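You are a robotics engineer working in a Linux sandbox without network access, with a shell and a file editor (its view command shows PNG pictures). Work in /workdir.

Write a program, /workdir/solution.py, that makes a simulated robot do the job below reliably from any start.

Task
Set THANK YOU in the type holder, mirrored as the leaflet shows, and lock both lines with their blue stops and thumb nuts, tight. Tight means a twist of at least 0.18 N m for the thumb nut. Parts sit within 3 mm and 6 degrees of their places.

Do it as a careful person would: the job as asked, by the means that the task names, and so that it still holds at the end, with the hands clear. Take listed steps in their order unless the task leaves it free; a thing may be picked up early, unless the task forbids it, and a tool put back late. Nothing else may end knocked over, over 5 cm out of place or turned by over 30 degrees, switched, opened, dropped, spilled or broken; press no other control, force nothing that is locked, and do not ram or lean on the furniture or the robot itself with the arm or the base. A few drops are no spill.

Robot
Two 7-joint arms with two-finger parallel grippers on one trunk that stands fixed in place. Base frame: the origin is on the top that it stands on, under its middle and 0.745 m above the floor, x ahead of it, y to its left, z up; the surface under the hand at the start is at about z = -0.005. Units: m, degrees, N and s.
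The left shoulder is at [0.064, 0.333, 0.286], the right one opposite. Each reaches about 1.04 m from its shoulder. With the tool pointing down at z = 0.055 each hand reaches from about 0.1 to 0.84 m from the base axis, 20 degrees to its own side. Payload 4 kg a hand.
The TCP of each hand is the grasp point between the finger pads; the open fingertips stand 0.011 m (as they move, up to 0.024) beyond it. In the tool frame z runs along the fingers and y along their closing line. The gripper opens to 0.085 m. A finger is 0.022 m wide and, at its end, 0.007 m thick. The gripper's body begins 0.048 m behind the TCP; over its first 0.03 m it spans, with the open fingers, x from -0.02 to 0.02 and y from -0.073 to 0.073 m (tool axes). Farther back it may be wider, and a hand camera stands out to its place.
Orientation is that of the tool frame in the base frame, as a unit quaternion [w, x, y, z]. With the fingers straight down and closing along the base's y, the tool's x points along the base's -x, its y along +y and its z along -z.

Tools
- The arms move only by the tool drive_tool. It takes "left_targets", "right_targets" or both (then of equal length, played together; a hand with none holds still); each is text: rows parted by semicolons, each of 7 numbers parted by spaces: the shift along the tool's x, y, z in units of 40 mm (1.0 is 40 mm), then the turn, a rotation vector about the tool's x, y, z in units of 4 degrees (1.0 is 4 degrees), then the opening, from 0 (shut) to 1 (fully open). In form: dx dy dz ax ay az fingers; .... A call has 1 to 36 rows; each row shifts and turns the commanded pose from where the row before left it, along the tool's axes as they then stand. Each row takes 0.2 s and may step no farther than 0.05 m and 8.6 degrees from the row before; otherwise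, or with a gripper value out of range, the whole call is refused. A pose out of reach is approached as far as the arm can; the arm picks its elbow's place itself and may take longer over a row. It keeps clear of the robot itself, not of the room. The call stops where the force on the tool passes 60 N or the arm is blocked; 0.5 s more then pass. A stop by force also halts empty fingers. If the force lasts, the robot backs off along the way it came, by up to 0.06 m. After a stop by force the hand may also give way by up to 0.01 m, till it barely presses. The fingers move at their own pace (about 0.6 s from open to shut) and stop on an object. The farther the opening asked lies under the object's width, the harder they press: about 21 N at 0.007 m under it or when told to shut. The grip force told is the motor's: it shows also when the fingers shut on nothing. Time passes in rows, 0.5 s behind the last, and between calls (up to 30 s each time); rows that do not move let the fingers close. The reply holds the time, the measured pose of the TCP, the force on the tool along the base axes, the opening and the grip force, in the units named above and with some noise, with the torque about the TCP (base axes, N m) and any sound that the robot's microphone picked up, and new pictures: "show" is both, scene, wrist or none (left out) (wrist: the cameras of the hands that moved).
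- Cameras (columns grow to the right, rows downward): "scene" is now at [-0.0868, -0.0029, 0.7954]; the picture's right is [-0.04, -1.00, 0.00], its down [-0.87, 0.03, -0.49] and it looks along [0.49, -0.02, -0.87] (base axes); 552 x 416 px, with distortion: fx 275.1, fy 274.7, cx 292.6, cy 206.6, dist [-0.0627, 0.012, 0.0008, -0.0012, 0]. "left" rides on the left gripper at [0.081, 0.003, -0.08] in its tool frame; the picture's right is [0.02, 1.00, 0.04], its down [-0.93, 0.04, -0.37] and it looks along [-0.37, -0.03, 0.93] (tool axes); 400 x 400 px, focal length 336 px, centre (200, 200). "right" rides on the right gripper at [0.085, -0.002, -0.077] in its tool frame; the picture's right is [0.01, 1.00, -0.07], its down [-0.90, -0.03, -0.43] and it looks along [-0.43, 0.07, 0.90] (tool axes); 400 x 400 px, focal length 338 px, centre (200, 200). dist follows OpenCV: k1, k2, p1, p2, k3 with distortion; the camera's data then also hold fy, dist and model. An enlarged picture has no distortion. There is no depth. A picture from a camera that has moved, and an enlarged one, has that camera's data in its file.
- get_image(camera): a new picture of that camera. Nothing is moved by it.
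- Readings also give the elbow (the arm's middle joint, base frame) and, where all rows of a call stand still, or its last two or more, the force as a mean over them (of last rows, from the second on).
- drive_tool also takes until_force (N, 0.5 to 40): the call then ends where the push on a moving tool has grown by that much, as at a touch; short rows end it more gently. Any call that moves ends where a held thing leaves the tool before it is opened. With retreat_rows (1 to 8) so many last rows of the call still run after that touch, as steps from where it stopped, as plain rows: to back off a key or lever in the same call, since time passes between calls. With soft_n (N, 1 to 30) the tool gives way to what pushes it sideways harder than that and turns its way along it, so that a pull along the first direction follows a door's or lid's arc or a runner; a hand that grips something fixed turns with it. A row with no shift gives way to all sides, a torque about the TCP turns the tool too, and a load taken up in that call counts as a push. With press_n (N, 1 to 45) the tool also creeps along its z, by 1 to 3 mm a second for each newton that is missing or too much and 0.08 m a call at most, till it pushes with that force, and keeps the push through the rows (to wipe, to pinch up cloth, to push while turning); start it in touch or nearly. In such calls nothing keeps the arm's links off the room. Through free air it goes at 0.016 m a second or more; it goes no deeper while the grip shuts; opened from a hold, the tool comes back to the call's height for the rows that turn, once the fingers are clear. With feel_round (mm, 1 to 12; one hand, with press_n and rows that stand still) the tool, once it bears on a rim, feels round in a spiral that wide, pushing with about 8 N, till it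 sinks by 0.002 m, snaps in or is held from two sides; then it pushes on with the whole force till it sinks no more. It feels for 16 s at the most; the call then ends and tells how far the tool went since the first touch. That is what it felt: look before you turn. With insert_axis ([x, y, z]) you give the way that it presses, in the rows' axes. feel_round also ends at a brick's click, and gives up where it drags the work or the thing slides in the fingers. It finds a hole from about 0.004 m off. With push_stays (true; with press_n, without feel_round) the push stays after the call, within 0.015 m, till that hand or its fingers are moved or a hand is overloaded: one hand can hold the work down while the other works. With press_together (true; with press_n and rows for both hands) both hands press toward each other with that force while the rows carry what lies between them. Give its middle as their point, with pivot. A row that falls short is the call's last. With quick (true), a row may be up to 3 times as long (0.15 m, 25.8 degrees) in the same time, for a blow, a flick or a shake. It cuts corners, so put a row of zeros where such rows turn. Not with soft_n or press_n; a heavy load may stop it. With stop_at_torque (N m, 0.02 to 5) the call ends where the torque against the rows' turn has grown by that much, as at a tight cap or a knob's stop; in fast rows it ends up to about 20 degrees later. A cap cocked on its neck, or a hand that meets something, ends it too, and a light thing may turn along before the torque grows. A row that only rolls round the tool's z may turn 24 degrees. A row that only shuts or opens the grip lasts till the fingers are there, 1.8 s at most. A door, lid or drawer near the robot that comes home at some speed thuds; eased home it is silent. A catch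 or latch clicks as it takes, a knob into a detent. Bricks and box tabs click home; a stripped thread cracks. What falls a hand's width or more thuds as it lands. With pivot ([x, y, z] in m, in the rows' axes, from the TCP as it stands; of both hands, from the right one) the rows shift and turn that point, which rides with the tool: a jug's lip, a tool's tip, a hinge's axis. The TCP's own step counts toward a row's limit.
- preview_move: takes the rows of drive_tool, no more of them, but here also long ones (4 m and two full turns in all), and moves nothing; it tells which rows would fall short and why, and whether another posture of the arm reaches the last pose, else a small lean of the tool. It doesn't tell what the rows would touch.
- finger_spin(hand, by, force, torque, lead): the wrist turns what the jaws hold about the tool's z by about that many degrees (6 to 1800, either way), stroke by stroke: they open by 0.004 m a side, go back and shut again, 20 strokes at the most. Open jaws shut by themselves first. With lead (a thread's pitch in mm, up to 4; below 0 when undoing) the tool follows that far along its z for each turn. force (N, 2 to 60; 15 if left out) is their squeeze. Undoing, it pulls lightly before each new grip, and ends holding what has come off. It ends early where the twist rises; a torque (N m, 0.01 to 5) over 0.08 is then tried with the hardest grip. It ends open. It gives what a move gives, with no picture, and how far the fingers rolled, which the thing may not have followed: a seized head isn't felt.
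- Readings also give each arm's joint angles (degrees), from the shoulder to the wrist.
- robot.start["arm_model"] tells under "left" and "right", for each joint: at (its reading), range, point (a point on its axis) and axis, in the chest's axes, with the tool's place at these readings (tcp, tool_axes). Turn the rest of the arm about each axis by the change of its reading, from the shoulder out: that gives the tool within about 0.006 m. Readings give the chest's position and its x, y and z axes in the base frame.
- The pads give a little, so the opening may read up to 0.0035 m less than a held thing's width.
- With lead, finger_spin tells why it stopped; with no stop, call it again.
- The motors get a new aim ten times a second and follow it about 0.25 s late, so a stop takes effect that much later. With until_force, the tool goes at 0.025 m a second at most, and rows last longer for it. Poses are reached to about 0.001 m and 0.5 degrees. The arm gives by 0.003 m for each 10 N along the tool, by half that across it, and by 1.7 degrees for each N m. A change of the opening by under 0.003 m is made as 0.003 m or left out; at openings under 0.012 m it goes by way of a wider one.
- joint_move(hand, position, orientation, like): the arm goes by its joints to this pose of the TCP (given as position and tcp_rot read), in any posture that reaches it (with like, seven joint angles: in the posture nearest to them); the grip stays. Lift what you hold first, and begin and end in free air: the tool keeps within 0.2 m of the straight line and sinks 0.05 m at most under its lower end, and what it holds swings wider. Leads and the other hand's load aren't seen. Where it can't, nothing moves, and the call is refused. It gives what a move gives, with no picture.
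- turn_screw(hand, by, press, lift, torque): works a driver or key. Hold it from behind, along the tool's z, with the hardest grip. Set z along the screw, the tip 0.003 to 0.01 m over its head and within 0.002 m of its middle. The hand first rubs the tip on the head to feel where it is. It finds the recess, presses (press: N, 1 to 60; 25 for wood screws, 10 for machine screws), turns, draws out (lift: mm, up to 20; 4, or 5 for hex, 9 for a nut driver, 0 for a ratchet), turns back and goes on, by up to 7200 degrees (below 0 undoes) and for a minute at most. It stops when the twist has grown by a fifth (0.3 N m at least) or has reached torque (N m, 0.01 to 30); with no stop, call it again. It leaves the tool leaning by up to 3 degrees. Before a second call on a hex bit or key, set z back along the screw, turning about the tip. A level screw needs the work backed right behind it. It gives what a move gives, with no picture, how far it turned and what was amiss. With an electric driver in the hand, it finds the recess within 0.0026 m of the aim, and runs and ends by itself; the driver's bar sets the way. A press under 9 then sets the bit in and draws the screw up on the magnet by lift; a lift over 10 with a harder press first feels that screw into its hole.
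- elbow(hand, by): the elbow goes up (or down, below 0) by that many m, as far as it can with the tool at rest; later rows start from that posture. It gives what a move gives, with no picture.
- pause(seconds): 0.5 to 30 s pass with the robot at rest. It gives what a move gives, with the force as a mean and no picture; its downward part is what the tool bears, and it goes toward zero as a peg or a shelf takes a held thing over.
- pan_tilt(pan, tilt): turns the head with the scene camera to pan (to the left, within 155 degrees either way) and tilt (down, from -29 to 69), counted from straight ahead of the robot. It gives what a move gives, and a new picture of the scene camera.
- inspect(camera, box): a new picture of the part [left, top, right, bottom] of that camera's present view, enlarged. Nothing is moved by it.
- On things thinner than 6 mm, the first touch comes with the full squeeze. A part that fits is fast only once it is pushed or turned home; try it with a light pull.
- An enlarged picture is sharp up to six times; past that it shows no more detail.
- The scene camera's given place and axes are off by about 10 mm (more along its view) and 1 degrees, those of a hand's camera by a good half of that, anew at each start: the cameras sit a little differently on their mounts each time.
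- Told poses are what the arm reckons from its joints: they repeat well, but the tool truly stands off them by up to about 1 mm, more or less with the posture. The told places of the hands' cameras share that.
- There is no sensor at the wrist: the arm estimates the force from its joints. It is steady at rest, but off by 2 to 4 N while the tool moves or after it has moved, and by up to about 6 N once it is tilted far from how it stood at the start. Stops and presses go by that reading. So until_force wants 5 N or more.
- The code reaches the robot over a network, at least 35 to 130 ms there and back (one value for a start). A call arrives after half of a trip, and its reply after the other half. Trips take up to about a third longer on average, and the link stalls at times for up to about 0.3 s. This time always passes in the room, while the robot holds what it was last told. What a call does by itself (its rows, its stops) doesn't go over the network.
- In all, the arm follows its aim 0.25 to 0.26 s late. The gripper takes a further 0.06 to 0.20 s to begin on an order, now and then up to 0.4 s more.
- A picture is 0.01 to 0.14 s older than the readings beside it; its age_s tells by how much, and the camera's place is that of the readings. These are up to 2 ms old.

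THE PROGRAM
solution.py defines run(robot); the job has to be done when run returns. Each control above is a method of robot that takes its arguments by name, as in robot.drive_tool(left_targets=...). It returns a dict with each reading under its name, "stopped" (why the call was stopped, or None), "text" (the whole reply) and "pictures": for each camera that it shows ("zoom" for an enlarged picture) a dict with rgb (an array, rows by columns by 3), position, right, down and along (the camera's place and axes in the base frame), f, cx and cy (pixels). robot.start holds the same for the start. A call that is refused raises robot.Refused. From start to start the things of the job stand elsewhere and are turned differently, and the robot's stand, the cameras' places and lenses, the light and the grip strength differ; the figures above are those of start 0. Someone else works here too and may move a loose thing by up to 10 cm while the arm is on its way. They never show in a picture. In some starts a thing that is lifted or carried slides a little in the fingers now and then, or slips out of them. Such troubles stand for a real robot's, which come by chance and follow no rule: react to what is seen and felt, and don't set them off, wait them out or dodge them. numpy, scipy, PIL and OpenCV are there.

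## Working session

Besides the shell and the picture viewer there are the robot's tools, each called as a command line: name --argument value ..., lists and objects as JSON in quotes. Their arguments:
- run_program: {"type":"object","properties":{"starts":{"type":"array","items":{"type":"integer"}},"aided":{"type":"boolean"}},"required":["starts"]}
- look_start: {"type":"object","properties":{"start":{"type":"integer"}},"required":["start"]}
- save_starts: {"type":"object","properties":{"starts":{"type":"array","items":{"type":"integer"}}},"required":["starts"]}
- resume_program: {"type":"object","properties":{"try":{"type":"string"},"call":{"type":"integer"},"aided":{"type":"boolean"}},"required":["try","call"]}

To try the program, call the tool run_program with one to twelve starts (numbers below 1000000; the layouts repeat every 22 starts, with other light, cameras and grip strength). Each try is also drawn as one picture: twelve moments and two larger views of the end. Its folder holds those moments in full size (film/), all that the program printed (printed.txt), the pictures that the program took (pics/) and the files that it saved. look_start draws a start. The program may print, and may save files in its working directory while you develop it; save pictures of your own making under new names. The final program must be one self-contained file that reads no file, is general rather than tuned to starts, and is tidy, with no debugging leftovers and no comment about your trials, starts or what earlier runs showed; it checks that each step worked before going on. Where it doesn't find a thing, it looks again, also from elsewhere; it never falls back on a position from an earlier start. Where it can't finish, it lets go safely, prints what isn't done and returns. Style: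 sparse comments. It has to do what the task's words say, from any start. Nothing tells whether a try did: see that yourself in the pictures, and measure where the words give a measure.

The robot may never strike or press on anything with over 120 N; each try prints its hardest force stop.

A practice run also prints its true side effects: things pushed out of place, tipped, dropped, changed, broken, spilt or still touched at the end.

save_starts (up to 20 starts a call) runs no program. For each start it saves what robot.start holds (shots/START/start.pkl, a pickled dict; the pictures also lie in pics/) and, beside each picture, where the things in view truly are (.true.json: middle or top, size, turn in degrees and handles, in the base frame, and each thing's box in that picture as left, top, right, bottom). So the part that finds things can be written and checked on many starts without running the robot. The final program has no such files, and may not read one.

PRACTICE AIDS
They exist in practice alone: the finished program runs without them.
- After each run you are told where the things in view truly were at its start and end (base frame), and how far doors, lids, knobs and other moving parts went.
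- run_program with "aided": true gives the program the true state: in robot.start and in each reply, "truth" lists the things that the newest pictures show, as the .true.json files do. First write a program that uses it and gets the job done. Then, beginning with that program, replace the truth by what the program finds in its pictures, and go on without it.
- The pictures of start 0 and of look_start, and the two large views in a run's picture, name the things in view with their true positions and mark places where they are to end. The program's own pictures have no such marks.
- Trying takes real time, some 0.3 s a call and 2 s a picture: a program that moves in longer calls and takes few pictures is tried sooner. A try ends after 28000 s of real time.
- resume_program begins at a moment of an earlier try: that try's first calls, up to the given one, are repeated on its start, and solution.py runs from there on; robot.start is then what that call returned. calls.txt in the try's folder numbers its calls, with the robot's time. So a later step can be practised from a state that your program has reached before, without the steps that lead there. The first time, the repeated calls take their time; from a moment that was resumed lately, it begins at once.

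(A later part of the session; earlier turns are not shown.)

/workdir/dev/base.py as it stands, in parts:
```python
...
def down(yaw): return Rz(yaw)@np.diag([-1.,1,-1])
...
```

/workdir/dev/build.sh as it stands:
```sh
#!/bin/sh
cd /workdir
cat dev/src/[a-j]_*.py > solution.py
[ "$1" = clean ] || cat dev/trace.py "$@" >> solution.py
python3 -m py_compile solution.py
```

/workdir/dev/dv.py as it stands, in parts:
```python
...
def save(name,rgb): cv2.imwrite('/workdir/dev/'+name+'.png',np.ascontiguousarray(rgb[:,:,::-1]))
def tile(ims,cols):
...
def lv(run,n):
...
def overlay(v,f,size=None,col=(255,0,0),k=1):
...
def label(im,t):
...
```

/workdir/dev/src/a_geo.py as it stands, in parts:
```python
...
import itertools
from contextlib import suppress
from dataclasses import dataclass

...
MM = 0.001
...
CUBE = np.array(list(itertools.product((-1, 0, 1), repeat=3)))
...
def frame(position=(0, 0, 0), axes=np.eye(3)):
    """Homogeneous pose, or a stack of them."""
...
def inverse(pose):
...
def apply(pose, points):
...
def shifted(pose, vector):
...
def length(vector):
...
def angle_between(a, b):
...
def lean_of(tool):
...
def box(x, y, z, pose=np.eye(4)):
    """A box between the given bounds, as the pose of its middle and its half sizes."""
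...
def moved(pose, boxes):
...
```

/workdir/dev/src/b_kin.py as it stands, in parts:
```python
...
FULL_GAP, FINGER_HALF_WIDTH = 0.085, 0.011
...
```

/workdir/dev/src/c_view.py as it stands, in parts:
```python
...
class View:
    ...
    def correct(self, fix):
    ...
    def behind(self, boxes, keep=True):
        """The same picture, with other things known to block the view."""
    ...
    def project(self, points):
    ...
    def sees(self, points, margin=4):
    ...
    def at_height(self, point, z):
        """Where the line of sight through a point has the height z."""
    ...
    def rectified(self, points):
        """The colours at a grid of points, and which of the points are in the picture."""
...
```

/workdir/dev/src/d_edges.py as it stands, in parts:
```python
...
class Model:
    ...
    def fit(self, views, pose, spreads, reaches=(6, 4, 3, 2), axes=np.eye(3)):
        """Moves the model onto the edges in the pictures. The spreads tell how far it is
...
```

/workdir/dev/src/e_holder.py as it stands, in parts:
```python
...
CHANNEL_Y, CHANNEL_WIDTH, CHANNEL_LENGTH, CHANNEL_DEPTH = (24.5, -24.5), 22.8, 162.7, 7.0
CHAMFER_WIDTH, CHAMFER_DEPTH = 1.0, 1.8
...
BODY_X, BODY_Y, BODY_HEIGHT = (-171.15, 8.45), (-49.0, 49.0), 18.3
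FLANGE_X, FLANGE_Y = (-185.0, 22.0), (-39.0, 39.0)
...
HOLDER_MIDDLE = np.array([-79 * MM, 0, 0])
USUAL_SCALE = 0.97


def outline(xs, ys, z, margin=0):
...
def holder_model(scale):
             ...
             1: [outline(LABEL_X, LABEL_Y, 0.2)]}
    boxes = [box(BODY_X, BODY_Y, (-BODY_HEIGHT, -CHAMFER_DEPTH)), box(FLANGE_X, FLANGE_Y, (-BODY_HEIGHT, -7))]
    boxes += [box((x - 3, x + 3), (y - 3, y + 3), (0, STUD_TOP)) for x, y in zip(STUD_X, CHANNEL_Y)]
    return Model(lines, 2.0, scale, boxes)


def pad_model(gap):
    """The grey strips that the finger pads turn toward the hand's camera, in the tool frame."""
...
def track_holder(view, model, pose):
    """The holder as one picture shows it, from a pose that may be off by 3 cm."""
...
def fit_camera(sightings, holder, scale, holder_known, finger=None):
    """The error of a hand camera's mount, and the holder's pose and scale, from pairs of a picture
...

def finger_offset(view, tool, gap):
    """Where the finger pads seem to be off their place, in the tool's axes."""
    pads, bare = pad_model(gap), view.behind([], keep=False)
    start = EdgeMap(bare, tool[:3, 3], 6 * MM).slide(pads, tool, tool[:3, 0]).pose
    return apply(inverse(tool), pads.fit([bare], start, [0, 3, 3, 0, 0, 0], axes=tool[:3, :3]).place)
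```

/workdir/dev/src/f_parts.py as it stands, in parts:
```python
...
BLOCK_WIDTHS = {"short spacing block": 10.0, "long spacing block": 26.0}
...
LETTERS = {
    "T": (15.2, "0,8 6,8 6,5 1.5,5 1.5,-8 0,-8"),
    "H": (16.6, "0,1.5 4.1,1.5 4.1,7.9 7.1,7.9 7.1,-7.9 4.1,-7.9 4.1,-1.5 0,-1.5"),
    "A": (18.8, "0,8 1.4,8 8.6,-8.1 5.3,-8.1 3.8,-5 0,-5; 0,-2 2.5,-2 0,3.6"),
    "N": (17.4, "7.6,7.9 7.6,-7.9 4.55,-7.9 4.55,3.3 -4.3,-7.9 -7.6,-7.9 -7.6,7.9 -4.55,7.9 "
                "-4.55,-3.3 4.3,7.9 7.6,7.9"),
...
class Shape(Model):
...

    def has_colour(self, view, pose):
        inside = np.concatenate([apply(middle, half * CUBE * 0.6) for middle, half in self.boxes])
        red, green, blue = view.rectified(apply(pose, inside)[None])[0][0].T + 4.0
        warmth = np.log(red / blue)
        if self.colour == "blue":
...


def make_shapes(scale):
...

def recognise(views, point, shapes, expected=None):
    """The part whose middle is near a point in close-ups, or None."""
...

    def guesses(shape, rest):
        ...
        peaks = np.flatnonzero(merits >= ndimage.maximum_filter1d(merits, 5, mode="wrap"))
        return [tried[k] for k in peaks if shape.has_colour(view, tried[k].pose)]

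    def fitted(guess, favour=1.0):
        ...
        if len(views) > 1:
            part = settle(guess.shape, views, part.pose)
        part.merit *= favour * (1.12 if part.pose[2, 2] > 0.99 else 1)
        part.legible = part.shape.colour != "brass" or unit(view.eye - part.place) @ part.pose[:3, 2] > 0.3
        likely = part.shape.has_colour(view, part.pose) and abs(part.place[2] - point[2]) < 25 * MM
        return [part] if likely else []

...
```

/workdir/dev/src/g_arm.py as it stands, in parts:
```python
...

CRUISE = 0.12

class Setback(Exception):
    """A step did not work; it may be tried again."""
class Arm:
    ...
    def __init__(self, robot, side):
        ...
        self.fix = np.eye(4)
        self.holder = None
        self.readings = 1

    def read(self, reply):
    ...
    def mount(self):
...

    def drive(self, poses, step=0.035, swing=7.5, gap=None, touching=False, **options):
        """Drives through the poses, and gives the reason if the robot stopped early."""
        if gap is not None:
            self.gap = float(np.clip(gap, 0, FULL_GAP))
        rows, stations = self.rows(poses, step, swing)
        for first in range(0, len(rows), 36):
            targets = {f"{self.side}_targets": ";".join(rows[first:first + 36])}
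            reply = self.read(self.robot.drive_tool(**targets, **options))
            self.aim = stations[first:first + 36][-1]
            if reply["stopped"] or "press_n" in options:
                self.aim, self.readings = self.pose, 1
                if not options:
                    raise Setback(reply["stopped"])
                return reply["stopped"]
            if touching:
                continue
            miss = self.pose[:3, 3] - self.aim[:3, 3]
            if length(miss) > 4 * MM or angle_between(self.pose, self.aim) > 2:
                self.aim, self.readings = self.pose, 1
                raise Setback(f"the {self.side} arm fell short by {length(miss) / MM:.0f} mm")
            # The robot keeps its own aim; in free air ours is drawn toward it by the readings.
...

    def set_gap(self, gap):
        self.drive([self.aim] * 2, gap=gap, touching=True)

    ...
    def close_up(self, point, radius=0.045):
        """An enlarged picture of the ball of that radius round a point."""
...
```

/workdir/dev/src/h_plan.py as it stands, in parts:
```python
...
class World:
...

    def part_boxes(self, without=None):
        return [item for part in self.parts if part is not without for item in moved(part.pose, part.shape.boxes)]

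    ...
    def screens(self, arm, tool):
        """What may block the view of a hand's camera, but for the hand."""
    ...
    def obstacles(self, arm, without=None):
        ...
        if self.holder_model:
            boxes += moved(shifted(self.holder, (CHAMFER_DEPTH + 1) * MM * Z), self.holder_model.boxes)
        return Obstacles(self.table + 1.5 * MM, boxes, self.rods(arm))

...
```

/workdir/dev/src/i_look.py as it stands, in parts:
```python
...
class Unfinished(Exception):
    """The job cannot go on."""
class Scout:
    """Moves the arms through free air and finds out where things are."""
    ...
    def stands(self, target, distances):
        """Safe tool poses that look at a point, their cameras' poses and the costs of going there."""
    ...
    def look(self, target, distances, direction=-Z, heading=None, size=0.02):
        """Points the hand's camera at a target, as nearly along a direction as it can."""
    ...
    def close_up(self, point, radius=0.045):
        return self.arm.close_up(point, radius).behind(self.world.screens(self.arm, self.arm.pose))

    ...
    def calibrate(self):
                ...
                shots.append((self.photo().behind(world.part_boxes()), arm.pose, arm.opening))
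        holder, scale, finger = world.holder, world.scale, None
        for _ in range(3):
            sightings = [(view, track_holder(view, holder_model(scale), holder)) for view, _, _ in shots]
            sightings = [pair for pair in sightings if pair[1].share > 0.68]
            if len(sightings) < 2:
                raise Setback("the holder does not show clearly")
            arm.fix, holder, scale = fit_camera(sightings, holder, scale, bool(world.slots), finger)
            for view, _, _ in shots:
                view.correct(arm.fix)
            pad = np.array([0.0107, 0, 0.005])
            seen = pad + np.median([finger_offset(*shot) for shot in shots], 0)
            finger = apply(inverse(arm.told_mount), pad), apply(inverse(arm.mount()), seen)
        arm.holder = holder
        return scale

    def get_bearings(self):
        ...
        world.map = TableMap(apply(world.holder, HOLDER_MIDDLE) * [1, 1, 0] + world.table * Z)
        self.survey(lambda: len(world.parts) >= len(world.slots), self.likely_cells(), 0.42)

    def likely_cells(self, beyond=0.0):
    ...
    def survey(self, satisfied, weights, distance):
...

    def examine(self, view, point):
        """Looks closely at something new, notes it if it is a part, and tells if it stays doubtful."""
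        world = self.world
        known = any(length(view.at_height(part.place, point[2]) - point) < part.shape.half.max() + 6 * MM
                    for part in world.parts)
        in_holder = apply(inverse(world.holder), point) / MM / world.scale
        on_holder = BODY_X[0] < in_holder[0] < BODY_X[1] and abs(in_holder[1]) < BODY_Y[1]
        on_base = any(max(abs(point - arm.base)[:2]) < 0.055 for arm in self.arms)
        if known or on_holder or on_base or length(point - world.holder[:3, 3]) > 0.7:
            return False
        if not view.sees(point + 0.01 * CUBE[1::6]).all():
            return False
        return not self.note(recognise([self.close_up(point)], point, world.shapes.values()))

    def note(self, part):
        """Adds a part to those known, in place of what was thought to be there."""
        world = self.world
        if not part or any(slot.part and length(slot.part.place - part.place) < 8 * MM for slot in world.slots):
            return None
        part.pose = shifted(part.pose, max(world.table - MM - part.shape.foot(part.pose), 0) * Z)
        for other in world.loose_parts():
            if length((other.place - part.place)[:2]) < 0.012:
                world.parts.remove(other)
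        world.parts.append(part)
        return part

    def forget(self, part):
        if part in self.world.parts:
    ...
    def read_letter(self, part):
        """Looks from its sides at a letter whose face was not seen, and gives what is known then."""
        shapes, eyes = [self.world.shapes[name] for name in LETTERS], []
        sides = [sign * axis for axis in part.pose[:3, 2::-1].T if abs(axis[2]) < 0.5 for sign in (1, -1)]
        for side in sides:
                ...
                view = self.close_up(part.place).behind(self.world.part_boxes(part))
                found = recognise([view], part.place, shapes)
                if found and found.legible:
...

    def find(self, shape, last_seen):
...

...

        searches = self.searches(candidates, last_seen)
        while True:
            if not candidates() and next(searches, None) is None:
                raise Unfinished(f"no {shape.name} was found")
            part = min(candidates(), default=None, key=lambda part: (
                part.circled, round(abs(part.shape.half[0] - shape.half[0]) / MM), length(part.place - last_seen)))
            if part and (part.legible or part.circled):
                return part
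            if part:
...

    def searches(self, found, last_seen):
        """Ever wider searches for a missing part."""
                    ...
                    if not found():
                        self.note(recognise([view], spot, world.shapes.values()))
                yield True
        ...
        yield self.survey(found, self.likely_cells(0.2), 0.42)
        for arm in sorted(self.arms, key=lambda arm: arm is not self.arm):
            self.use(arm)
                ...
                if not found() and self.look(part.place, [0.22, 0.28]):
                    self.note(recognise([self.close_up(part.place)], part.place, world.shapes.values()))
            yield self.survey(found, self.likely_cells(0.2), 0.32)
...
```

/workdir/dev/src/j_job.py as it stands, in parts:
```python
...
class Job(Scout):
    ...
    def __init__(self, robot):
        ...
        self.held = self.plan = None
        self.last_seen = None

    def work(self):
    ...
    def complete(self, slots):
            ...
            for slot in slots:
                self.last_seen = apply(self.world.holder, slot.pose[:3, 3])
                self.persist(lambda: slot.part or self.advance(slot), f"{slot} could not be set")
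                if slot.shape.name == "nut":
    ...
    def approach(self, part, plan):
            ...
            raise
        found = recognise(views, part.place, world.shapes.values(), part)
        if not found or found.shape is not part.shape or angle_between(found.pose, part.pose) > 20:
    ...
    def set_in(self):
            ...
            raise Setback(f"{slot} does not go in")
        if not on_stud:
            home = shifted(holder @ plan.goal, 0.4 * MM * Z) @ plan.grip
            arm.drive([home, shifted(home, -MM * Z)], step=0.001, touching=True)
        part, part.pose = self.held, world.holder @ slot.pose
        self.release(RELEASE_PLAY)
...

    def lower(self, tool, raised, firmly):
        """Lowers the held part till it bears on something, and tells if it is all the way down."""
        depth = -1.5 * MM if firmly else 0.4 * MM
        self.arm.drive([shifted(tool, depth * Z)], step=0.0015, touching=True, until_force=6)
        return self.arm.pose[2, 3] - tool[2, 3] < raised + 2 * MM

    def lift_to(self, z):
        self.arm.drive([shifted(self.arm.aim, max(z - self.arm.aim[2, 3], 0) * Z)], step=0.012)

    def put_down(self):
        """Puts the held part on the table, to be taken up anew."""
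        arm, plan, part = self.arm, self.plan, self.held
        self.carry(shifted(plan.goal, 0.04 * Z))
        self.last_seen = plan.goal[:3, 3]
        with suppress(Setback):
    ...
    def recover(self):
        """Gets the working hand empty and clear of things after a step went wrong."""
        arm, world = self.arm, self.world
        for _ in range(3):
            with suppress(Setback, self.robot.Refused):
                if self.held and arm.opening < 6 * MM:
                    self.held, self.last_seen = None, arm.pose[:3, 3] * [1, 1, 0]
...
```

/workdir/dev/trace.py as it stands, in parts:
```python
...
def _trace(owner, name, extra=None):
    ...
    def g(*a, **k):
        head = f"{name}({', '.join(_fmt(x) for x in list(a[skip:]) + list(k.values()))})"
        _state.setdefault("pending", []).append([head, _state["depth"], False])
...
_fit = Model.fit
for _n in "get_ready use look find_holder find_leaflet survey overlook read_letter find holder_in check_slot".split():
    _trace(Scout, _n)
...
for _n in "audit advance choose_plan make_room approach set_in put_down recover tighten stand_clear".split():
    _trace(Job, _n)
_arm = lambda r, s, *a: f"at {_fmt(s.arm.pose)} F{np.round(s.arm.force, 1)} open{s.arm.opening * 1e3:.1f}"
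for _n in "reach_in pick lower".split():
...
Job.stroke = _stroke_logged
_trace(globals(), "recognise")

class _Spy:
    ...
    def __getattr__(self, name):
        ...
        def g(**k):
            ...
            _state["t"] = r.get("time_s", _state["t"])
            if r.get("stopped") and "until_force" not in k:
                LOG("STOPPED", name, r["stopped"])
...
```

```bash
cd /workdir && cat > dev/ed.py <<'E'
import glob
def sub(old,new,count=1):
    hits=[f for f in sorted(glob.glob('/workdir/dev/src/*.py')) if old in open(f).read()]
    assert len(hits)==1,(hits,old[:80])
    s=open(hits[0]).read();assert s.count(old)==count,(s.count(old),old[:80])
    open(hits[0],'w').write(s.replace(old,new))
def between(start,end,new):
    """replace from start up to (not including) end"""
    hits=[f for f in sorted(glob.glob('/workdir/dev/src/*.py')) if start in open(f).read()]
    assert len(hits)==1,(hits,start[:80])
    s=open(hits[0]).read();assert s.count(start)==1,start
    i=s.index(start);j=s.index(end,i+len(start)) if end else len(s)
    open(hits[0],'w').write(s[:i]+new+s[j:])
E
cat > dev/e.py <<'E'
from ed import *
between('''    def drive(self, poses''','''    def set_gap''','''    def drive(self, poses, step=0.035, swing=7.5, gap=None, touching=False, **options):
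        """Drives through the poses, and tells if it stopped at a touch. In free air the arm is
        left to settle, and the next move is reckoned from where it then stands."""
        if gap is not None:
            self.gap = float(np.clip(gap, 0, FULL_GAP))
        rows, stations = self.rows([*poses] + [poses[-1]] * (0 if touching else 2), step, swing)
        for first in range(0, len(rows), 36):
            targets = {f"{self.side}_targets": ";".join(rows[first:first + 36])}
            stopped = self.read(self.robot.drive_tool(**targets, **options))["stopped"]
            goal = stations[first:first + 36][-1]
            short = length((self.pose - goal)[:3, 3]) > 5 * MM or angle_between(self.pose, goal) > 2
            settled = short or first + 36 >= len(rows)
            self.aim = self.pose if stopped or settled and not touching else goal
            if stopped and options:
                return True
            if stopped or short and not touching:
                raise Setback(stopped or f"the {self.side} arm fell short")
        return False

''')
sub('''        self.holder = None
        self.readings = 1
''','''        self.holder = None
''')
between('''    boxes = [box(BODY_X, BODY_Y, (-BODY_HEIGHT, -CHAMFER_DEPTH))''','''    boxes += [box((x - 3''','''    inner, outer = channels[0][1] + CHAMFER_WIDTH * np.array([-1, 1])
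    walls = [(BODY_X, ys) for ys in ((BODY_Y[0], -outer), (-inner, inner), (outer, BODY_Y[1]))]
    walls += [(xs, BODY_Y) for xs in ((BODY_X[0], -CHANNEL_LENGTH - CHAMFER_WIDTH), (CHAMFER_WIDTH, BODY_X[1]))]
    boxes = [box(*wall, (-BODY_HEIGHT, 0)) for wall in walls]
    boxes += [box(FLANGE_X, FLANGE_Y, (-BODY_HEIGHT, -CHANNEL_DEPTH))]
''')
sub('''shifted(self.holder, (CHAMFER_DEPTH + 1) * MM * Z)''','''shifted(self.holder, MM * Z)''')
between('''def finger_offset(''',None,'''def finger_offset(view, tool, gap):
    """Where the finger pads seem to be off their place, in the tool's axes."""
    pads, bare = pad_model(gap), view.behind([], keep=False)
    fits = [pads.fit([bare], tool @ frame(np.array([0, y, z]) * MM), [0, 2, 2, 0, 0, 0], (4, 3, 2), tool[:3, :3])
            for y in (-1.2, 0, 1.2) for z in (-3, -1.5, 0, 1.5, 3)]
    return apply(inverse(tool), max(fits, key=merit_of).place)
''')
between('''        holder, scale, finger = world.holder, world.scale, None''','''        arm.holder = holder''','''        holder, scale, finger = world.holder, world.scale, None
        for with_fingers in (False, False, True, True):
            if with_fingers:
                offset = np.median([finger_offset(*shot) for shot in shots], 0)
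                if length(offset) < 3 * MM:
                    finger = apply(inverse(arm.told_mount), PAD), apply(inverse(arm.mount()), PAD + offset)
            sightings = [(view, track_holder(view, holder_model(scale), holder)) for view, _, _ in shots]
            sightings = [pair for pair in sightings if pair[1].share > 0.68]
            if len(sightings) < 2:
                raise Setback("the holder does not show clearly")
            arm.fix, holder, scale = fit_camera(sightings, holder, scale, bool(world.slots), finger)
            for view, _, _ in shots:
                view.correct(arm.fix)
''')
sub('''USUAL_SCALE = 0.97
''','''USUAL_SCALE = 0.97
PAD = np.array([10.7, 0, 5]) * MM
''')
# recognition
sub('''def recognise(views, point, shapes, expected=None):''','''def recognise(views, point, shapes, plausible, expected=None):''')
sub('''        return [tried[k] for k in peaks if shape.has_colour(view, tried[k].pose)]''','''        return [tried[k] for k in peaks if plausible(tried[k])]''')
sub('''            part = settle(guess.shape, views, part.pose)
''','''            part = replace(settle(guess.shape, views, part.pose), share=part.share)
''')
sub('''        likely = part.shape.has_colour(view, part.pose) and abs(part.place[2] - point[2]) < 25 * MM
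        return [part] if likely else []''','''        return [part] if plausible(part) and abs(part.place[2] - point[2]) < 25 * MM else []''')
sub('from dataclasses import dataclass','from dataclasses import dataclass, replace')
between('''    def has_colour''','''        warmth =''','''    def colours(self, view, pose):
        inside = np.concatenate([apply(middle, half * CUBE * 0.6) for middle, half in self.boxes])
        return view.rectified(apply(pose, inside)[None])[0][0] + 4.0

    def has_colour(self, view, pose):
        red, _, blue = self.colours(view, pose).T
''')
between('''    def examine(self''','''    def note(self''','''    def examine(self, view, point):
        """Looks closely at something new, notes it if it is a part, and tells if it stays doubtful."""
        world = self.world
        known = any(length(view.at_height(part.place, point[2]) - point) < part.shape.half.max() + 6 * MM
                    for part in world.parts)
        on_base = any(max(abs(point - arm.base)[:2]) < 0.055 for arm in self.arms)
        if known or world.over_holder(point, -0.012) or on_base or length(point - world.holder[:3, 3]) > 0.7:
            return False
        if not view.sees(point + 0.01 * CUBE[1::6]).all():
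            return False
        return not self.note(self.identify([self.close_up(point)], point))

    def identify(self, views, point, expected=None, names=None):
        """The part near a point. The holder's edges can mimic a block, but it is darker."""
        world, view = self.world, views[0]
        rim = apply(world.holder, [(x * MM, y * MM * world.scale, 0) for x in range(-150, 1, 5) for y in (-43, -9, 9, 43)])
        shades = view.rectified(rim[None])[0][0].mean(-1)[view.sees(rim + MM * Z)]

        def plausible(part):
            if part.shape.name in BLOCK_WIDTHS and world.over_holder(part.place, 0.005) and len(shades) > 5:
                if np.percentile(part.shape.colours(view, part.pose).mean(-1), 20) < 1.2 * np.median(shades) + 4:
                    return False
            return part.shape.has_colour(view, part.pose)

        return recognise(views, point, [world.shapes[name] for name in names or world.shapes], plausible, expected)

''')
sub('''        shapes, eyes = [self.world.shapes[name] for name in LETTERS], []
''','''        eyes = []
''')
sub('''recognise([view], part.place, shapes)''','''self.identify([view], part.place, names=LETTERS)''')
sub('''self.note(recognise([view], spot, world.shapes.values()))''','''self.note(self.identify([view], spot))''')
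sub('''self.note(recognise([self.close_up(part.place)], part.place, world.shapes.values()))''','''self.note(self.identify([self.close_up(part.place)], part.place))''')
sub('''recognise(views, part.place, world.shapes.values(), part)''','''self.identify(views, part.place, part)''')
sub('''    def part_boxes(self''','''    def all_found(self):
        wanted = Counter(slot.shape.name for slot in self.slots)
        missing = wanted - Counter(part.shape.name for part in self.parts if part.legible)
        return set(missing) <= set(LETTERS) and missing.total() <= sum(not part.legible for part in self.parts)

    def over_holder(self, point, margin):
        beyond = abs(apply(inverse(self.holder), point) - np.mean(FLANGE_X) * self.scale * MM * X)[:2]
        return all(beyond < np.array([np.ptp(FLANGE_X), np.ptp(BODY_Y)]) / 2 * self.scale * MM + [margin, max(margin, 0)])

    def part_boxes(self''')
sub('''from contextlib''','''from collections import Counter
from contextlib''')
sub('''self.survey(lambda: len(world.parts) >= len(world.slots), ''','''self.survey(world.all_found, ''')
sub('''        return self.arm.close_up(point, radius).behind(self.world.screens(self.arm, self.arm.pose))''',
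'''        arm, world = self.arm, self.world
        walls = moved(shifted(arm.holder, -1.5 * MM * Z), world.holder_model.boxes)
        return arm.close_up(point, radius).behind(world.screens(arm, arm.pose) + walls)''')
# setting
between('''        if not on_stud:
            home''','''        part, part.pose = self.held''','''        if not on_stud:
            self.close_line(holder @ plan.goal @ plan.grip, holder[:3, 0])
''')
between('''    def lower(self''','''    def lift_to''','''    def lower(self, tool, raised, firmly):
        """Lowers the held part till it bears on something, and tells if it is all the way down."""
        depth = -1.5 * MM if firmly else 1.2 * MM
        self.arm.drive([shifted(tool, depth * Z)], step=0.0015, touching=True, until_force=6)
        return self.arm.pose[2, 3] - tool[2, 3] < raised + 3 * MM

    def close_line(self, home, along):
        """Slides the held part, just clear of the channel's floor, against its line and sets it down."""
        arm = self.arm
        arm.drive([arm.aim])
        pressed = shifted(home, 1.2 * MM * Z + 1.0 * MM * along)
        arm.drive([pressed, pressed, shifted(home, 0.3 * MM * (along - Z))], step=0.001, touching=True)

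''')
sub('''CRUISE = 0.12''','''CRUISE = 0.09''')
sub('''                self.last_seen = apply(self.world.holder, slot.pose[:3, 3])
''','''                self.last_seen = None
''')
between('''        searches = self.searches(candidates''','''            if part and (part.legible''','''        searches = self.searches(candidates, last_seen)
        while True:
            if not candidates() and next(searches, None) is None:
                raise Unfinished(f"no {shape.name} was found")
            near = world.holder[:3, 3] if last_seen is None else last_seen
            part = min(candidates(), default=None, key=lambda part: (
                part.circled, round(abs(part.shape.half[0] - shape.half[0]) / MM), length(part.place - near)))
''')
between('''    def searches(self''','''        for arm in sorted(self.arms, key''','''    def search_holder(self, found, near):
        world = self.world
        points = apply(world.holder, np.outer([-20, -60, -100, -140], X * MM) + 8 * MM * Z)
        for point in sorted(points, key=lambda point: length(point - near)):
            if not found() and self.look(point, [0.22, 0.26]):
                view = self.close_up(point, 0.06).behind(world.part_boxes())
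                for spot in point + CUBE[1::3] * [0.013, 0.026, 0] @ world.holder[:3, :3].T:
                    if not found():
                        self.note(self.identify([view], spot))
        return found()

    def searches(self, found, last_seen):
        """Ever wider searches for a missing part."""
        world = self.world
        if last_seen is not None:
            if world.over_holder(last_seen, 0.02):
                yield self.search_holder(found, last_seen)
            yield self.survey(found, self.likely_cells(1) * (length(world.map.cells - last_seen) < 0.16), 0.36)
        yield self.survey(found, self.likely_cells(0.2), 0.42)
        yield self.search_holder(found, world.holder[:3, 3])
''')
sub('''                if self.held and arm.opening < 6 * MM:''','''                if self.held:
                    arm.set_gap(0)
                if self.held and arm.opening < 6 * MM:''')
E
python3 dev/e.py
python3 - <<'E'
s=open('/workdir/dev/trace.py').read()
s=s.replace('_trace(globals(), "recognise")','''_trace(Scout, "identify")
_trace(Job, "close_line", _arm)
_settle, _cs = settle, Scout.check_slot


def _check_slot(self, slot, view, *a):
    global settle
    got = []
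    settle = lambda shape, views, pose, *b: got.append((pose, _settle(shape, views, pose, *b))) or got[-1][1]
    try:
        r = _cs(self, slot, view, *a)
    finally:
        settle = _settle
    place, found = max(got, key=lambda g: g[1].merit)
    LOG("SLOT", slot, f"view{view.tag}", r, np.round((view.at_height(found.place, place[2, 3]) - place[:3, 3]) @ place[:3, :3] * 1e3, 2)[:2], f"dz{(found.place[2] - place[2, 3]) * 1e3:.1f} a{angle_between(found.pose, place):.1f} s{found.share:.2f}")
    return r


Scout.check_slot = _check_slot''').replace(' holder_in check_slot".split()',' search_holder".split()')
s=s.replace('''if r.get("stopped") and "until_force" not in k:''','''if r.get("stopped"):''')
s=s.replace('''    _trace(Job, _n)
''','''    _trace(Job, _n)
''').replace("{', '.join(_fmt(x) for x in list(a[skip:]) + list(k.values()))}","{', '.join(_fmt(x) for x in list(a[skip:]) + list(k.values()) if not isinstance(x, (Plan, Sighting)))}")
open('/workdir/dev/trace.py','w').write(s)
E
dev/build.sh
```

```text
(no output)
```

run_program --starts '[3,10,12,14]'

```text
start 3: the program ran to its end; ended at 1288 s after 574 calls; force stops 0; side effects: none; picture: runs/020_start3/film.png
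truly, at the start (base frame, m): letter t type middle [0.283, -0.558, 0.007], turned -127.0 degrees; letter h type middle [0.542, -0.598, 0.015], turned -28.0 degrees; letter a type middle [0.341, -0.506, 0.007], turned -82.0 degrees; letter n type middle [0.3, -0.481, 0.007], turned 180.0 degrees; letter k type middle [0.642, -0.434, 0.007], turned 97.0 degrees; letter y type middle [0.549, -0.39, 0.007], turned 66.0 degrees; letter o type middle [0.593, -0.493, 0.007], turned -46.0 degrees; letter u type middle [0.492, -0.49, 0.007], turned -114.0 degrees; short spacing block middle [0.236, -0.371, 0.005], turned -120.0 degrees; end stop middle [0.25, -0.513, 0.005], turned -79.0 degrees; long spacing block middle [0.276, -0.401, 0.005], turned -105.0 degrees; end stop middle [0.397, -0.269, 0.005], turned -29.0 degrees; thumb nut middle [0.402, -0.531, 0.002], turned -38.0 degrees; thumb nut middle [0.272, -0.228, 0.002], turned -14.0 degrees; leaflet middle [0.567, -0.191, 0.127], turned -36.0 degrees; type board middle [0.549, -0.637, 0.0], turned -27.0 degrees
truly, at the end (base frame, m): letter t type middle [0.46, -0.418, 0.018], turned -39.0 degrees; letter h type middle [0.448, -0.409, 0.018], turned -39.0 degrees; letter a type middle [0.435, -0.398, 0.018], turned -39.0 degrees; letter n type middle [0.422, -0.388, 0.018], turned 141.0 degrees; letter k type middle [0.41, -0.378, 0.018], turned -39.0 degrees; letter y type middle [0.419, -0.442, 0.018], turned -39.0 degrees; letter o type middle [0.406, -0.432, 0.018], turned -39.0 degrees; letter u type middle [0.393, -0.421, 0.018], turned -39.0 degrees; end stop middle [0.369, -0.402, 0.016], turned -38.0 degrees; end stop middle [0.387, -0.359, 0.016], turned -39.0 degrees; thumb nut middle [0.401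, -0.532, 0.002], turned -35.0 degrees; thumb nut middle [0.273, -0.231, 0.002], turned -21.0 degrees; leaflet middle [0.567, -0.191, 0.127], turned -36.0 degrees
Stopped because the nut of line 1 could not be set. Not done: the nut of line 1 is not set; the nut of line 2 is not set; the nut of line 1 is not tight; the nut of line 2 is not tight.

start 10: the program ran to its end; ended at 1592 s after 830 calls; force stops 0; side effects: none; picture: runs/020_start10/film.png
truly, at the start (base frame, m): letter t type middle [0.647, 0.532, 0.019], turned -53.0 degrees; letter h type middle [0.712, 0.476, 0.011], turned 100.0 degrees; letter a type middle [0.507, 0.202, 0.011], turned -174.0 degrees; letter n type middle [0.376, 0.21, 0.011], turned 176.0 degrees; letter k type middle [0.491, 0.307, 0.011], turned -26.0 degrees; letter y type middle [0.515, 0.711, 0.011], turned -24.0 degrees; letter o type middle [0.525, 0.346, 0.011], turned 157.0 degrees; letter u type middle [0.466, 0.263, 0.011], turned 49.0 degrees; short spacing block middle [0.285, 0.276, 0.009], turned 90.0 degrees; end stop middle [0.326, 0.185, 0.009], turned 114.0 degrees; long spacing block middle [0.376, 0.051, 0.009], turned 59.0 degrees; end stop middle [0.129, 0.155, 0.009], turned -143.0 degrees; thumb nut middle [0.422, 0.129, 0.005], turned 38.0 degrees; thumb nut middle [0.229, 0.09, 0.005], turned -147.0 degrees; leaflet middle [0.21, 0.566, 0.124], turned 62.0 degrees; type board middle [0.584, 0.527, 0.003], turned 39.0 degrees
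truly, at the end (base frame, m): letter t type middle [0.428, 0.431, 0.023], turned 49.0 degrees; letter h type middle [0.418, 0.419, 0.023], turned -131.0 degrees; letter a type middle [0.405, 0.406, 0.023], turned 49.0 degrees; letter n type middle [0.393, 0.392, 0.023], turned -131.0 degrees; letter k type middle [0.382, 0.379, 0.023], turned 49.0 degrees; letter y type middle [0.453, 0.385, 0.023], turned 49.0 degrees; letter o type middle [0.441, 0.371, 0.023], turned -131.0 degrees; letter u type middle [0.43, 0.358, 0.023], turned 49.0 degrees; end stop middle [0.36, 0.353, 0.021], turned 49.0 degrees; long spacing block middle [0.468, 0.402, 0.021], turned -131.0 degrees; end stop middle [0.408, 0.333, 0.021], turned 49.0 degrees; thumb nut middle [0.346, 0.149, 0.005], turned 150.0 degrees; thumb nut middle [0.346, 0.14, 0.018], turned -180.0 degrees
Stopped because the nut of line 1 could not be set. Not done: the nut of line 1 is not set; the nut of line 2 is not set; the nut of line 1 is not tight; the nut of line 2 is not tight.

start 12: the program ran to its end; ended at 1959 s after 1067 calls; force stops 1, the hardest at 60 N; side effects: none; picture: runs/020_start12/film.png
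truly, at the start (base frame, m): letter t type middle [0.508, -0.422, 0.008], turned 98.0 degrees; letter h type middle [0.358, -0.66, 0.008], turned 99.0 degrees; letter a type middle [0.586, -0.4, 0.008], turned -67.0 degrees; letter n type middle [0.178, -0.347, 0.008], turned -69.0 degrees; letter k type middle [0.639, -0.638, 0.008], turned -124.0 degrees; letter y type middle [0.244, -0.528, 0.008], turned 10.0 degrees; letter o type middle [0.527, -0.464, 0.008], turned 2.0 degrees; letter u type middle [0.676, -0.668, 0.008], turned 128.0 degrees; short spacing block middle [0.289, -0.196, 0.006], turned 85.0 degrees; end stop middle [0.418, -0.304, 0.006], turned -63.0 degrees; long spacing block middle [0.282, -0.438, 0.006], turned 51.0 degrees; end stop middle [0.179, -0.235, 0.006], turned 103.0 degrees; thumb nut middle [0.264, -0.271, 0.002], turned -136.0 degrees; thumb nut middle [0.332, -0.492, 0.002], turned 151.0 degrees; leaflet middle [0.489, -0.131, 0.125], turned -46.0 degrees
truly, at the end (base frame, m): letter a type middle [0.384, -0.389, 0.019], turned -49.0 degrees; letter n type middle [0.372, -0.377, 0.019], turned -49.0 degrees; letter k type middle [0.362, -0.365, 0.019], turned -49.0 degrees; letter y type middle [0.359, -0.431, 0.019], turned -49.0 degrees; letter o type middle [0.348, -0.418, 0.019], turned -49.0 degrees; letter u type middle [0.337, -0.405, 0.019], turned -49.0 degrees; end stop middle [0.342, -0.341, 0.017], turned -50.0 degrees; long spacing block middle [0.373, -0.446, 0.017], turned -49.0 degrees; end stop middle [0.317, -0.382, 0.017], turned -48.0 degrees; thumb nut middle [0.309, -0.374, 0.021], turned -25.0 degrees; thumb nut middle [0.334, -0.333, 0.025], turned -57.0 degrees; leaflet middle [0.489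, -0.131, 0.125], turned -46.0 degrees
Stopped because no hand can get to the place of the nut of line 1. Not done: the nut of line 1 is not set; the nut of line 2 is not set; the nut of line 1 is not tight; the nut of line 2 is not tight.

start 14: the program ran to its end; ended at 970 s after 429 calls; force stops 0; side effects: none; picture: runs/020_start14/film.png
truly, at the start (base frame, m): letter t type middle [0.646, 0.422, 0.001], turned -156.0 degrees; letter h type middle [0.757, 0.321, 0.01], turned -76.0 degrees; letter a type middle [0.744, 0.122, 0.001], turned 103.0 degrees; letter n type middle [0.429, -0.015, 0.001], turned 137.0 degrees; letter k type middle [0.598, 0.111, 0.001], turned -121.0 degrees; letter y type middle [0.728, 0.21, 0.001], turned -58.0 degrees; letter o type middle [0.671, 0.126, 0.001], turned -123.0 degrees; letter u type middle [0.564, 0.035, 0.001], turned -100.0 degrees; short spacing block middle [0.375, -0.008, -0.001], turned 66.0 degrees; end stop middle [0.492, 0.056, -0.001], turned -97.0 degrees; long spacing block middle [0.317, -0.037, -0.001], turned 145.0 degrees; end stop middle [0.445, -0.084, -0.001], turned 178.0 degrees; thumb nut middle [0.501, 0.263, -0.004], turned 124.0 degrees; thumb nut middle [0.231, -0.013, -0.004], turned -21.0 degrees; leaflet middle [0.351, 0.421, 0.115], turned 27.0 degrees; type board middle [0.68, 0.291, -0.006], turned 36.0 degrees
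truly, at the end (base frame, m): letter a type middle [0.487, 0.198, 0.013], turned 39.0 degrees; letter n type middle [0.474, 0.187, 0.013], turned -141.0 degrees; letter k type middle [0.462, 0.177, 0.013], turned 39.0 degrees; letter o type middle [0.515, 0.161, 0.013], turned -141.0 degrees; letter u type middle [0.502, 0.151, 0.013], turned 39.0 degrees; short spacing block middle [0.521, 0.225, 0.011], turned -141.0 degrees; end stop middle [0.438, 0.157, 0.011], turned 39.0 degrees; long spacing block middle [0.544, 0.185, 0.011], turned -141.0 degrees; end stop middle [0.478, 0.132, 0.011], turned 39.0 degrees; thumb nut middle [0.544, 0.331, -0.004], turned 123.0 degrees; thumb nut middle [0.429, 0.151, 0.02], turned 148.0 degrees
Stopped because no hand can get to the place of the nut of line 1. Not done: the nut of line 1 is not set; the nut of line 2 is not set; the nut of line 1 is not tight; the nut of line 2 is not tight.
```

```bash
cd /workdir && for s in 3 10 12 14; do echo == $s; grep SLOT runs/020_start$s/log.txt | sed 's/.*SLOT the //; s/spacing block//; s/ of line//; s/view[0-9]* //' | tail -n +23 | cut -c1-70 | head -18 | paste - - - ; done; awk '/advance\(the nut/{f=1} f' runs/020_start3/log.txt | grep -vE 'travel|use\(|find\(' | cut -c1-190 | head -24
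```

```text
== 3
stop 1 True [-0.67 -0.21] dz0.4 a0.1 s1.00	stop 2 True [-0.58 -0.18] dz1.2 a0.8 s0.98	short  1 True [0.17 0.26] dz0.7 a0.7 s1.00
long  2 True [0.05 0.12] dz2.8 a0.3 s1.00	T 1 True [0.02 0.24] dz-0.7 a0.1 s0.86	H 1 True [ 0.16 -0.06] dz-0.2 a0.3 s0.82
A 1 False [ 0.06 -0.07] dz7.0 a0.2 s0.81	N 1 True [ 0.01 -0.24] dz4.3 a1.9 s0.88	K 1 True [-0.01 -0.37] dz4.1 a0.1 s0.97
Y 2 True [-0.14  0.11] dz1.1 a0.6 s0.95	O 2 True [-0.41  0.18] dz1.1 a0.2 s0.84	U 2 True [-0.18  0.18] dz1.3 a0.4 s0.85
stop 1 True [-0.56 -0.38] dz1.5 a0.0 s0.99	stop 2 True [-0.88  0.05] dz1.7 a0.9 s0.99	A 1 True [-0.38  0.31] dz3.0 a0.2 s0.94
== 10
short  1 True [ 0.18 -0.45] dz-0.1 a1.0 s0.97	long  2 False [-0.83 -0.01] dz6.1 a5.9 s0.99	T 1 True [-0.01 -0.08] dz-0.5 a0.2 s1.00
H 1 True [-0.22 -0.37] dz0.8 a0.5 s0.79	A 1 True [0.02 0.24] dz2.1 a0.1 s0.86	N 1 True [-0.06  0.16] dz1.4 a0.4 s0.93
K 1 True [-0.28  0.25] dz3.4 a0.2 s0.93	Y 2 True [-0.2   0.11] dz3.9 a0.2 s0.84	O 2 True [-0.19 -0.31] dz5.6 a2.6 s0.81
U 2 True [-0.17 -0.41] dz3.6 a0.4 s0.83	stop 1 True [-1.36 -0.17] dz0.9 a0.2 s0.92	stop 2 True [-0.07  0.35] dz1.1 a0.1 s0.92
long  2 True [0.05 0.  ] dz1.2 a0.1 s0.99	nut 1 False [-1.96  0.09] dz12.8 a0.0 s0.78	
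== 12
stop 2 True [-1.04  0.2 ] dz0.7 a0.7 s0.97	short  1 True [ 0.3  -0.57] dz1.7 a0.1 s0.99	long  2 True [0.3  0.13] dz1.1 a0.0 s0.93
T 1 False [-0.05 -0.25] dz8.0 a0.8 s0.86	H 1 True [ 0.19 -0.5 ] dz4.7 a0.1 s0.86	A 1 True [ 0.23 -0.43] dz5.4 a0.1 s0.91
N 1 True [ 0.16 -0.56] dz4.3 a0.3 s0.93	K 1 True [ 0.09 -0.6 ] dz4.7 a0.1 s0.97	Y 2 True [-0.05 -0.1 ] dz2.0 a0.1 s0.97
O 2 True [ 0.08 -0.17] dz2.6 a0.7 s0.93	U 2 True [ 0.04 -0.04] dz3.0 a0.1 s0.92	stop 1 True [-1.12  0.11] dz1.4 a0.8 s0.90
stop 2 False [-0.47  0.71] dz11.3 a0.1 s0.87	T 1 True [-0.01  0.23] dz1.5 a0.4 s0.99	stop 2 True [-1.36  0.22] dz1.2 a0.7 s0.93
nut 1 False [-1.91  0.2 ] dz3.8 a8.1 s0.78	nut 1 False [-1.9   0.23] dz4.2 a7.8 s0.75	nut 1 True [-1.86  0.21] dz4.0 a8.0 s0.77
== 14
short  1 True [ 0.16 -0.42] dz-0.6 a0.7 s0.99	long  2 True [ 0.14 -0.17] dz1.6 a0.1 s1.00	T 1 True [ 0.07 -0.46] dz-0.1 a0.9 s0.88
H 1 True [-0.05  0.14] dz3.1 a0.2 s0.87	A 1 True [-0.17 -0.48] dz3.5 a0.6 s0.79	N 1 True [-0.06 -0.51] dz4.4 a0.7 s0.85
K 1 True [-0.09 -0.31] dz4.7 a0.2 s0.97	Y 2 True [-0.19 -0.2 ] dz3.7 a0.2 s0.92	O 2 True [-0.22 -0.02] dz3.7 a0.6 s0.92
U 2 True [-0.42  0.08] dz4.3 a0.3 s0.92	stop 1 False [-0.42  0.4 ] dz10.4 a0.4 s0.81	stop 2 True [-0.24 -0.12] dz0.8 a0.0 s1.00
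stop 1 True [-1.22 -0.33] dz1.2 a0.2 s0.98	nut 1 False [-1.76  0.18] dz6.1 a5.3 s0.83	nut 1 False [-1.32  0.17] dz10.7 a0.0 s0.78
nut 1 False [-1.29  0.16] dz10.8 a0.0 s0.77	nut 1 False [-1.86  0.12] dz6.3 a5.3 s0.82	nut 1 False [-1.22  0.16] dz10.9 a0.0 s0.79
[ 370    694s] advance(the nut of line 1)
[ 370    694s]   choose_plan(the nut of line 1) = None  (34.7s)
[ 370    694s]   make_room()
[ 370    694s]     survey(., arr(133, 133), 0.42)
[ 370    694s]       overlook([0.3564 0.004  0.0087], 0.42, arr(314, 3), arr(314,))
[ 371    730s]       < overlook = True  
[ 373    730s]       identify([view373], [0.4229 0.1673 0.0087]) = None  (1.6s)
[ 374    730s]       identify([view374], [0.4761 0.1262 0.0087]) = None  (1.5s)
[ 375    730s]       identify([view375], [ 0.5012 -0.0604  0.0087]) = None  (1.4s)
[ 376    730s]       identify([view376], [0.3557 0.2136 0.0087]) = None  (1.6s)
[ 377    730s]       identify([view377], [ 0.4589 -0.1194  0.0087]) = None  (1.3s)
[ 378    730s]       identify([view378], [ 0.4987 -0.029   0.0087]) = None  (1.3s)
[ 379    730s]       identify([view379], [ 0.4583 -0.0021  0.0087]) = None  (1.0s)
[ 379    730s]       overlook([ 0.3564 -0.136   0.0087], 0.42, arr(80, 3), arr(80,))
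[ 380    744s]       < overlook = True  
[ 382    744s]       identify([view382], [ 0.6087 -0.6073  0.0087]) = None  (1.4s)
[ 383    744s]       identify([view383], [ 0.7187 -0.8787  0.0087]) = None  (1.5s)
[ 384    744s]       identify([view384], [ 0.2322 -0.5266  0.0087]) = None  (1.1s)
[ 385    744s]       identify([view385], [ 0.5015 -0.0559  0.0087]) = None  (1.3s)
[ 386    744s]       identify([view386], [ 0.4653 -0.1092  0.0087]) = None  (1.2s)
[ 387    744s]       identify([view387], [0.4481 0.0017 0.0087]) = None  (1.0s)
[ 388    744s]       identify([view388], [ 0.4007 -0.0512  0.0087]) = None  (1.2s)
[ 388    744s]       overlook([ 0.4164 -0.136   0.0087], 0.42, arr(52, 3), arr(52,))
[ 389    756s]       < overlook = True  
```

```bash
cd /workdir && for s in 10 14; do awk '/advance\(the nut/{f=1} f' runs/020_start$s/log.txt | grep -vE 'travel|use\(|find\(' | cut -c1-190 | head -16; done; grep -n -B6 -A3 'STOPPED.*60' runs/020_start12/log.txt | cut -c1-200; grep stroke runs/020_start12/log.txt | sed 's/.*= //' | awk '{printf "%.2f/%s ", $1, $2}'
```

```text
[ 354    697s] advance(the nut of line 1)
[ 354    697s]   choose_plan(the nut of line 1) = None  (30.2s)
[ 354    697s]   make_room()
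[ 354    697s]     survey(., arr(133, 133), 0.42)
[ 354    697s]       overlook([0.3665 0.009  0.0113], 0.42, arr(315, 3), arr(315,))
[ 355    730s]       < overlook = True  
[ 357    730s]       identify([view357], [ 0.37   -0.2617  0.0113]) = None  (1.3s)
[ 357    730s]       overlook([ 0.3865 -0.131   0.0113], 0.42, arr(63, 3), arr(63,))
[ 358    734s]       < overlook = True  
[ 360    734s]       identify([view360], [ 0.6542 -0.2115  0.0113]) = None  (1.4s)
[ 361    734s]       identify([view361], [ 0.613  -0.2167  0.0113]) = None  (1.4s)
[ 361    734s]       overlook([0.3065 0.169  0.0113], 0.42, arr(12, 3), arr(12,))
[ 362    740s]       < overlook = True  
[ 364    740s]       identify([view364], [0.3383 0.2901 0.0113]) = None  
[ 365    740s]       identify([view365], [ 0.4752 -0.173   0.0113]) = None  (1.5s)
[ 366    740s]       identify([view366], [0.3114 0.3144 0.0113]) = <nut [319.5 333.6  11.3] yaw-42.2 tilt84 s0.81 m17>  
[ 294    537s] advance(the nut of line 1)
[ 294    537s]   choose_plan(the nut of line 1) = <plan left c24 grip[ 0.  -0.  19.8] lean0 -> the nut of line 1>  (23.3s)
[ 294    537s]   approach()
[ 298    564s]     identify([view298, view296], [0.5042 0.2634 0.0088]) = None  (2.0s)
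[ 298    564s]   < approach !! Setback the nut is not as it was
[ 298    564s] < advance !! Setback the nut is not as it was
[ 299    568s] recover() = None  
[ 299    568s] advance(the nut of line 1)
[ 299    568s]   choose_plan(the nut of line 1) = <plan left c26 grip[ 0.   0.  19.8] lean0 -> the nut of line 1>  (20.5s)
[ 299    568s]   approach()
[ 303    593s]     identify([view303, view301], [ 0.2376 -0.0156  0.0045]) = <nut [232.4 -13.7  -3.3] yaw-0.0 tilt0 s0.92 m125>  
[ 303    593s]   < approach = <nut [232.4 -13.7  -3.3] yaw-0.0 tilt0 s0.80 m47>  
[ 303    593s]   choose_plan(the nut of line 1) = <plan left c29 grip[ 0.  0. 21.] lean0 -> the nut of line 1>  (18.7s)
[ 303    593s]   approach()
[ 307    619s]     identify([view307, view305], [ 0.2324 -0.0137 -0.0033]) = <nut [232.2 -13.8  -3.9] yaw-0.0 tilt0 s0.95 m124>  
[ 307    619s]   < approach = <nut [232.2 -13.8  -3.9] yaw-0.0 tilt0 s0.80 m47>  
546-[ 510   1006s]   approach()
547-[ 511   1027s]     travel(pose[ 251.9 -254.6  126.6]h-36.0l10.0) = None j[ 13  10   3 138 -12  39 -36] 
548-[ 514   1028s]     identify([view514, view512], [ 0.2653 -0.2643  0.0108]) = <nut [ 269.6 -275.1    9.7] yaw24.0 tilt0 s0.77 m42>  (3.1s)
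549-[ 514   1028s]   < approach = <nut [ 269.6 -275.1    9.7] yaw24.0 tilt0 s0.88 m56>  (3.1s)
550-[ 514   1028s]   pick()
551-[ 516   1035s]     reach_in(pose[ 271.5 -276.4   30.8]h-36.0l10.0) = None at pose[ 271.6 -277.3   31.1]h-35.9l10.0 F[-0.4 -0.2  0.6] open34.0 
552:[ 517   1036s]     STOPPED drive_tool stopped in row 1 (right hand): the force on the tool passed its limit at 60 N (the readings are from after the stop); the commanded pose is now the measured o
553-[ 517   1036s]   < pick !! Setback stopped in row 1 (right hand): the force on the tool passed its limit at 60 N (the readings are from after the stop); the commanded pose is now the measured one
554-[ 517   1036s] < advance !! Setback stopped in row 1 (right hand): the force on the tool passed its limit at 60 N (the readings are from after the stop); the commanded pose is now the measured one
555-[ 519   1040s] recover() = None  
-0.00/z42.6 0.04/z43.3 -0.10/z42.7 0.03/z43.1 0.06/z42.7 0.12/z43.2 -0.04/z42.8 0.00/z43.0 0.00/z41.8 0.25/z42.8 0.19/z42.6 -0.01/z42.8 0.04/z42.9 -0.15/z42.7 -0.18/z42.5 0.00/z42.6 0.05/z42.4 -0.01/z42.4 -0.12/z42.7 -0.06/z42.7 -0.02/z42.6 -0.11/z42.5 0.40/z42.5 0.17/z42.3 0.17/z42.2 0.10/z43.3 0.05/z43.0 -0.13/z42.2 0.11/z42.7 -0.09/z42.6 -0.07/z42.7 -0.00/z42.6 0.06/z43.4 0.03/z42.8 -0.00/z42.4 0.05/z42.8 0.05/z43.0 0.25/z43.4 -0.05/z42.9 -0.11/z42.6 -0.00/z42.8 -0.06/z42.6 0.54/z43.3 0.03/z42.8 -0.09/z42.6 -0.09/z42.3 0.06/z42.7 -0.14/z42.2 0.02/z42.7 0.06/z42.6 0.01/z42.4 -0.10/z42.8 -0.03/z42.9 -0.13/z42.1 0.04/z42.4 0.01/z42.5 0.09/z42.8 0.08/z42.7 0.03/z42.6 0.04/z42.4 0.08/z42.5 -0.01/z42.7 0.11/z42.8 0.05/z42.6 -0.07/z42.5 -0.29/z42.5 -0.14/z42.8 -0.00/z42.9 0.17/z42.3 0.12/z42.4 -0.01/z42.4 -0.20/z42.6 0.01/z43.2 0.21/z42.9 0.09/z42.7 0.00/z42.7 -0.02/z42.4 -0.17/z42.1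 0.19/z42.7 0.05/z42.6 -0.06/z42.5 0.01/z42.6 -0.09/z43.1 0.19/z43.0 0.21/z42.7 -0.10/z42.6 0.30/z42.4 -0.04/z42.4 
```

```bash
cd /workdir && ls runs/016* runs/017* | head -20; cat > dev/nuts.py <<'E'
exec(open('/workdir/dev/dv.py').read())
import re
cases=[]
for run,sc,tab,nuts in (('runs/020_start3',.918,-.004,[(.402,-.531),(.272,-.228)]),('runs/020_start10',1.008,-.001,[(.422,.129),(.229,.09)]),('runs/020_start12',.93,-.0035,[(.264,-.271),(.332,-.492)]),('runs/020_start14',.96,-.010,[(.501,.263),(.231,-.013)])):
    log=open(run+'/log.txt').read();sc=float(re.search(r'calibrate = ([\d.]+)',log)[1]);seen=[0,0]
    for m in re.finditer(r'identify\(\[view(\d+)(?:, view(\d+))?\], \[([^\]]*)\]\) = (.*)',log):
        p=np.array(m[3].split(),float)
        for k,n in enumerate(nuts):
            if length(p[:2]-n)<.025 and seen[k]<3: seen[k]+=1;cases.append((run,[int(x) for x in m.groups()[:2] if x],p,sc,np.array([*n,tab+.006*sc])))
if __name__=='__main__':
  ims=[]
  for run,ns,p,sc,t in cases:
    S=make_shapes(sc);V=[lv(run,n) for n in ns];r=recognise(V,p,[S['nut']],lambda q:q.shape.has_colour(V[0],q.pose))
    c=V[0].project(t).clip(70,330).astype(int)*2;txt=f'{run[-2:]}:{ns[0]} '+(f'{np.round((r.place-t)*1e3).astype(int)} {r.share:.2f} t{180-lean_of(r.pose):.0f}' if r else 'None')
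    ims.append(label(overlay(V[0],r,k=2)[c[1]-130:c[1]+130,c[0]-130:c[0]+130],txt))
  save('a',tile(ims,6))
E
python3 dev/nuts.py
```

```text
runs/016_start0:
calls.txt
film
film.png
pics
printed.txt
solution.py

runs/017_start0:
calls.txt
film
film.png
pics
printed.txt
solution.py
```

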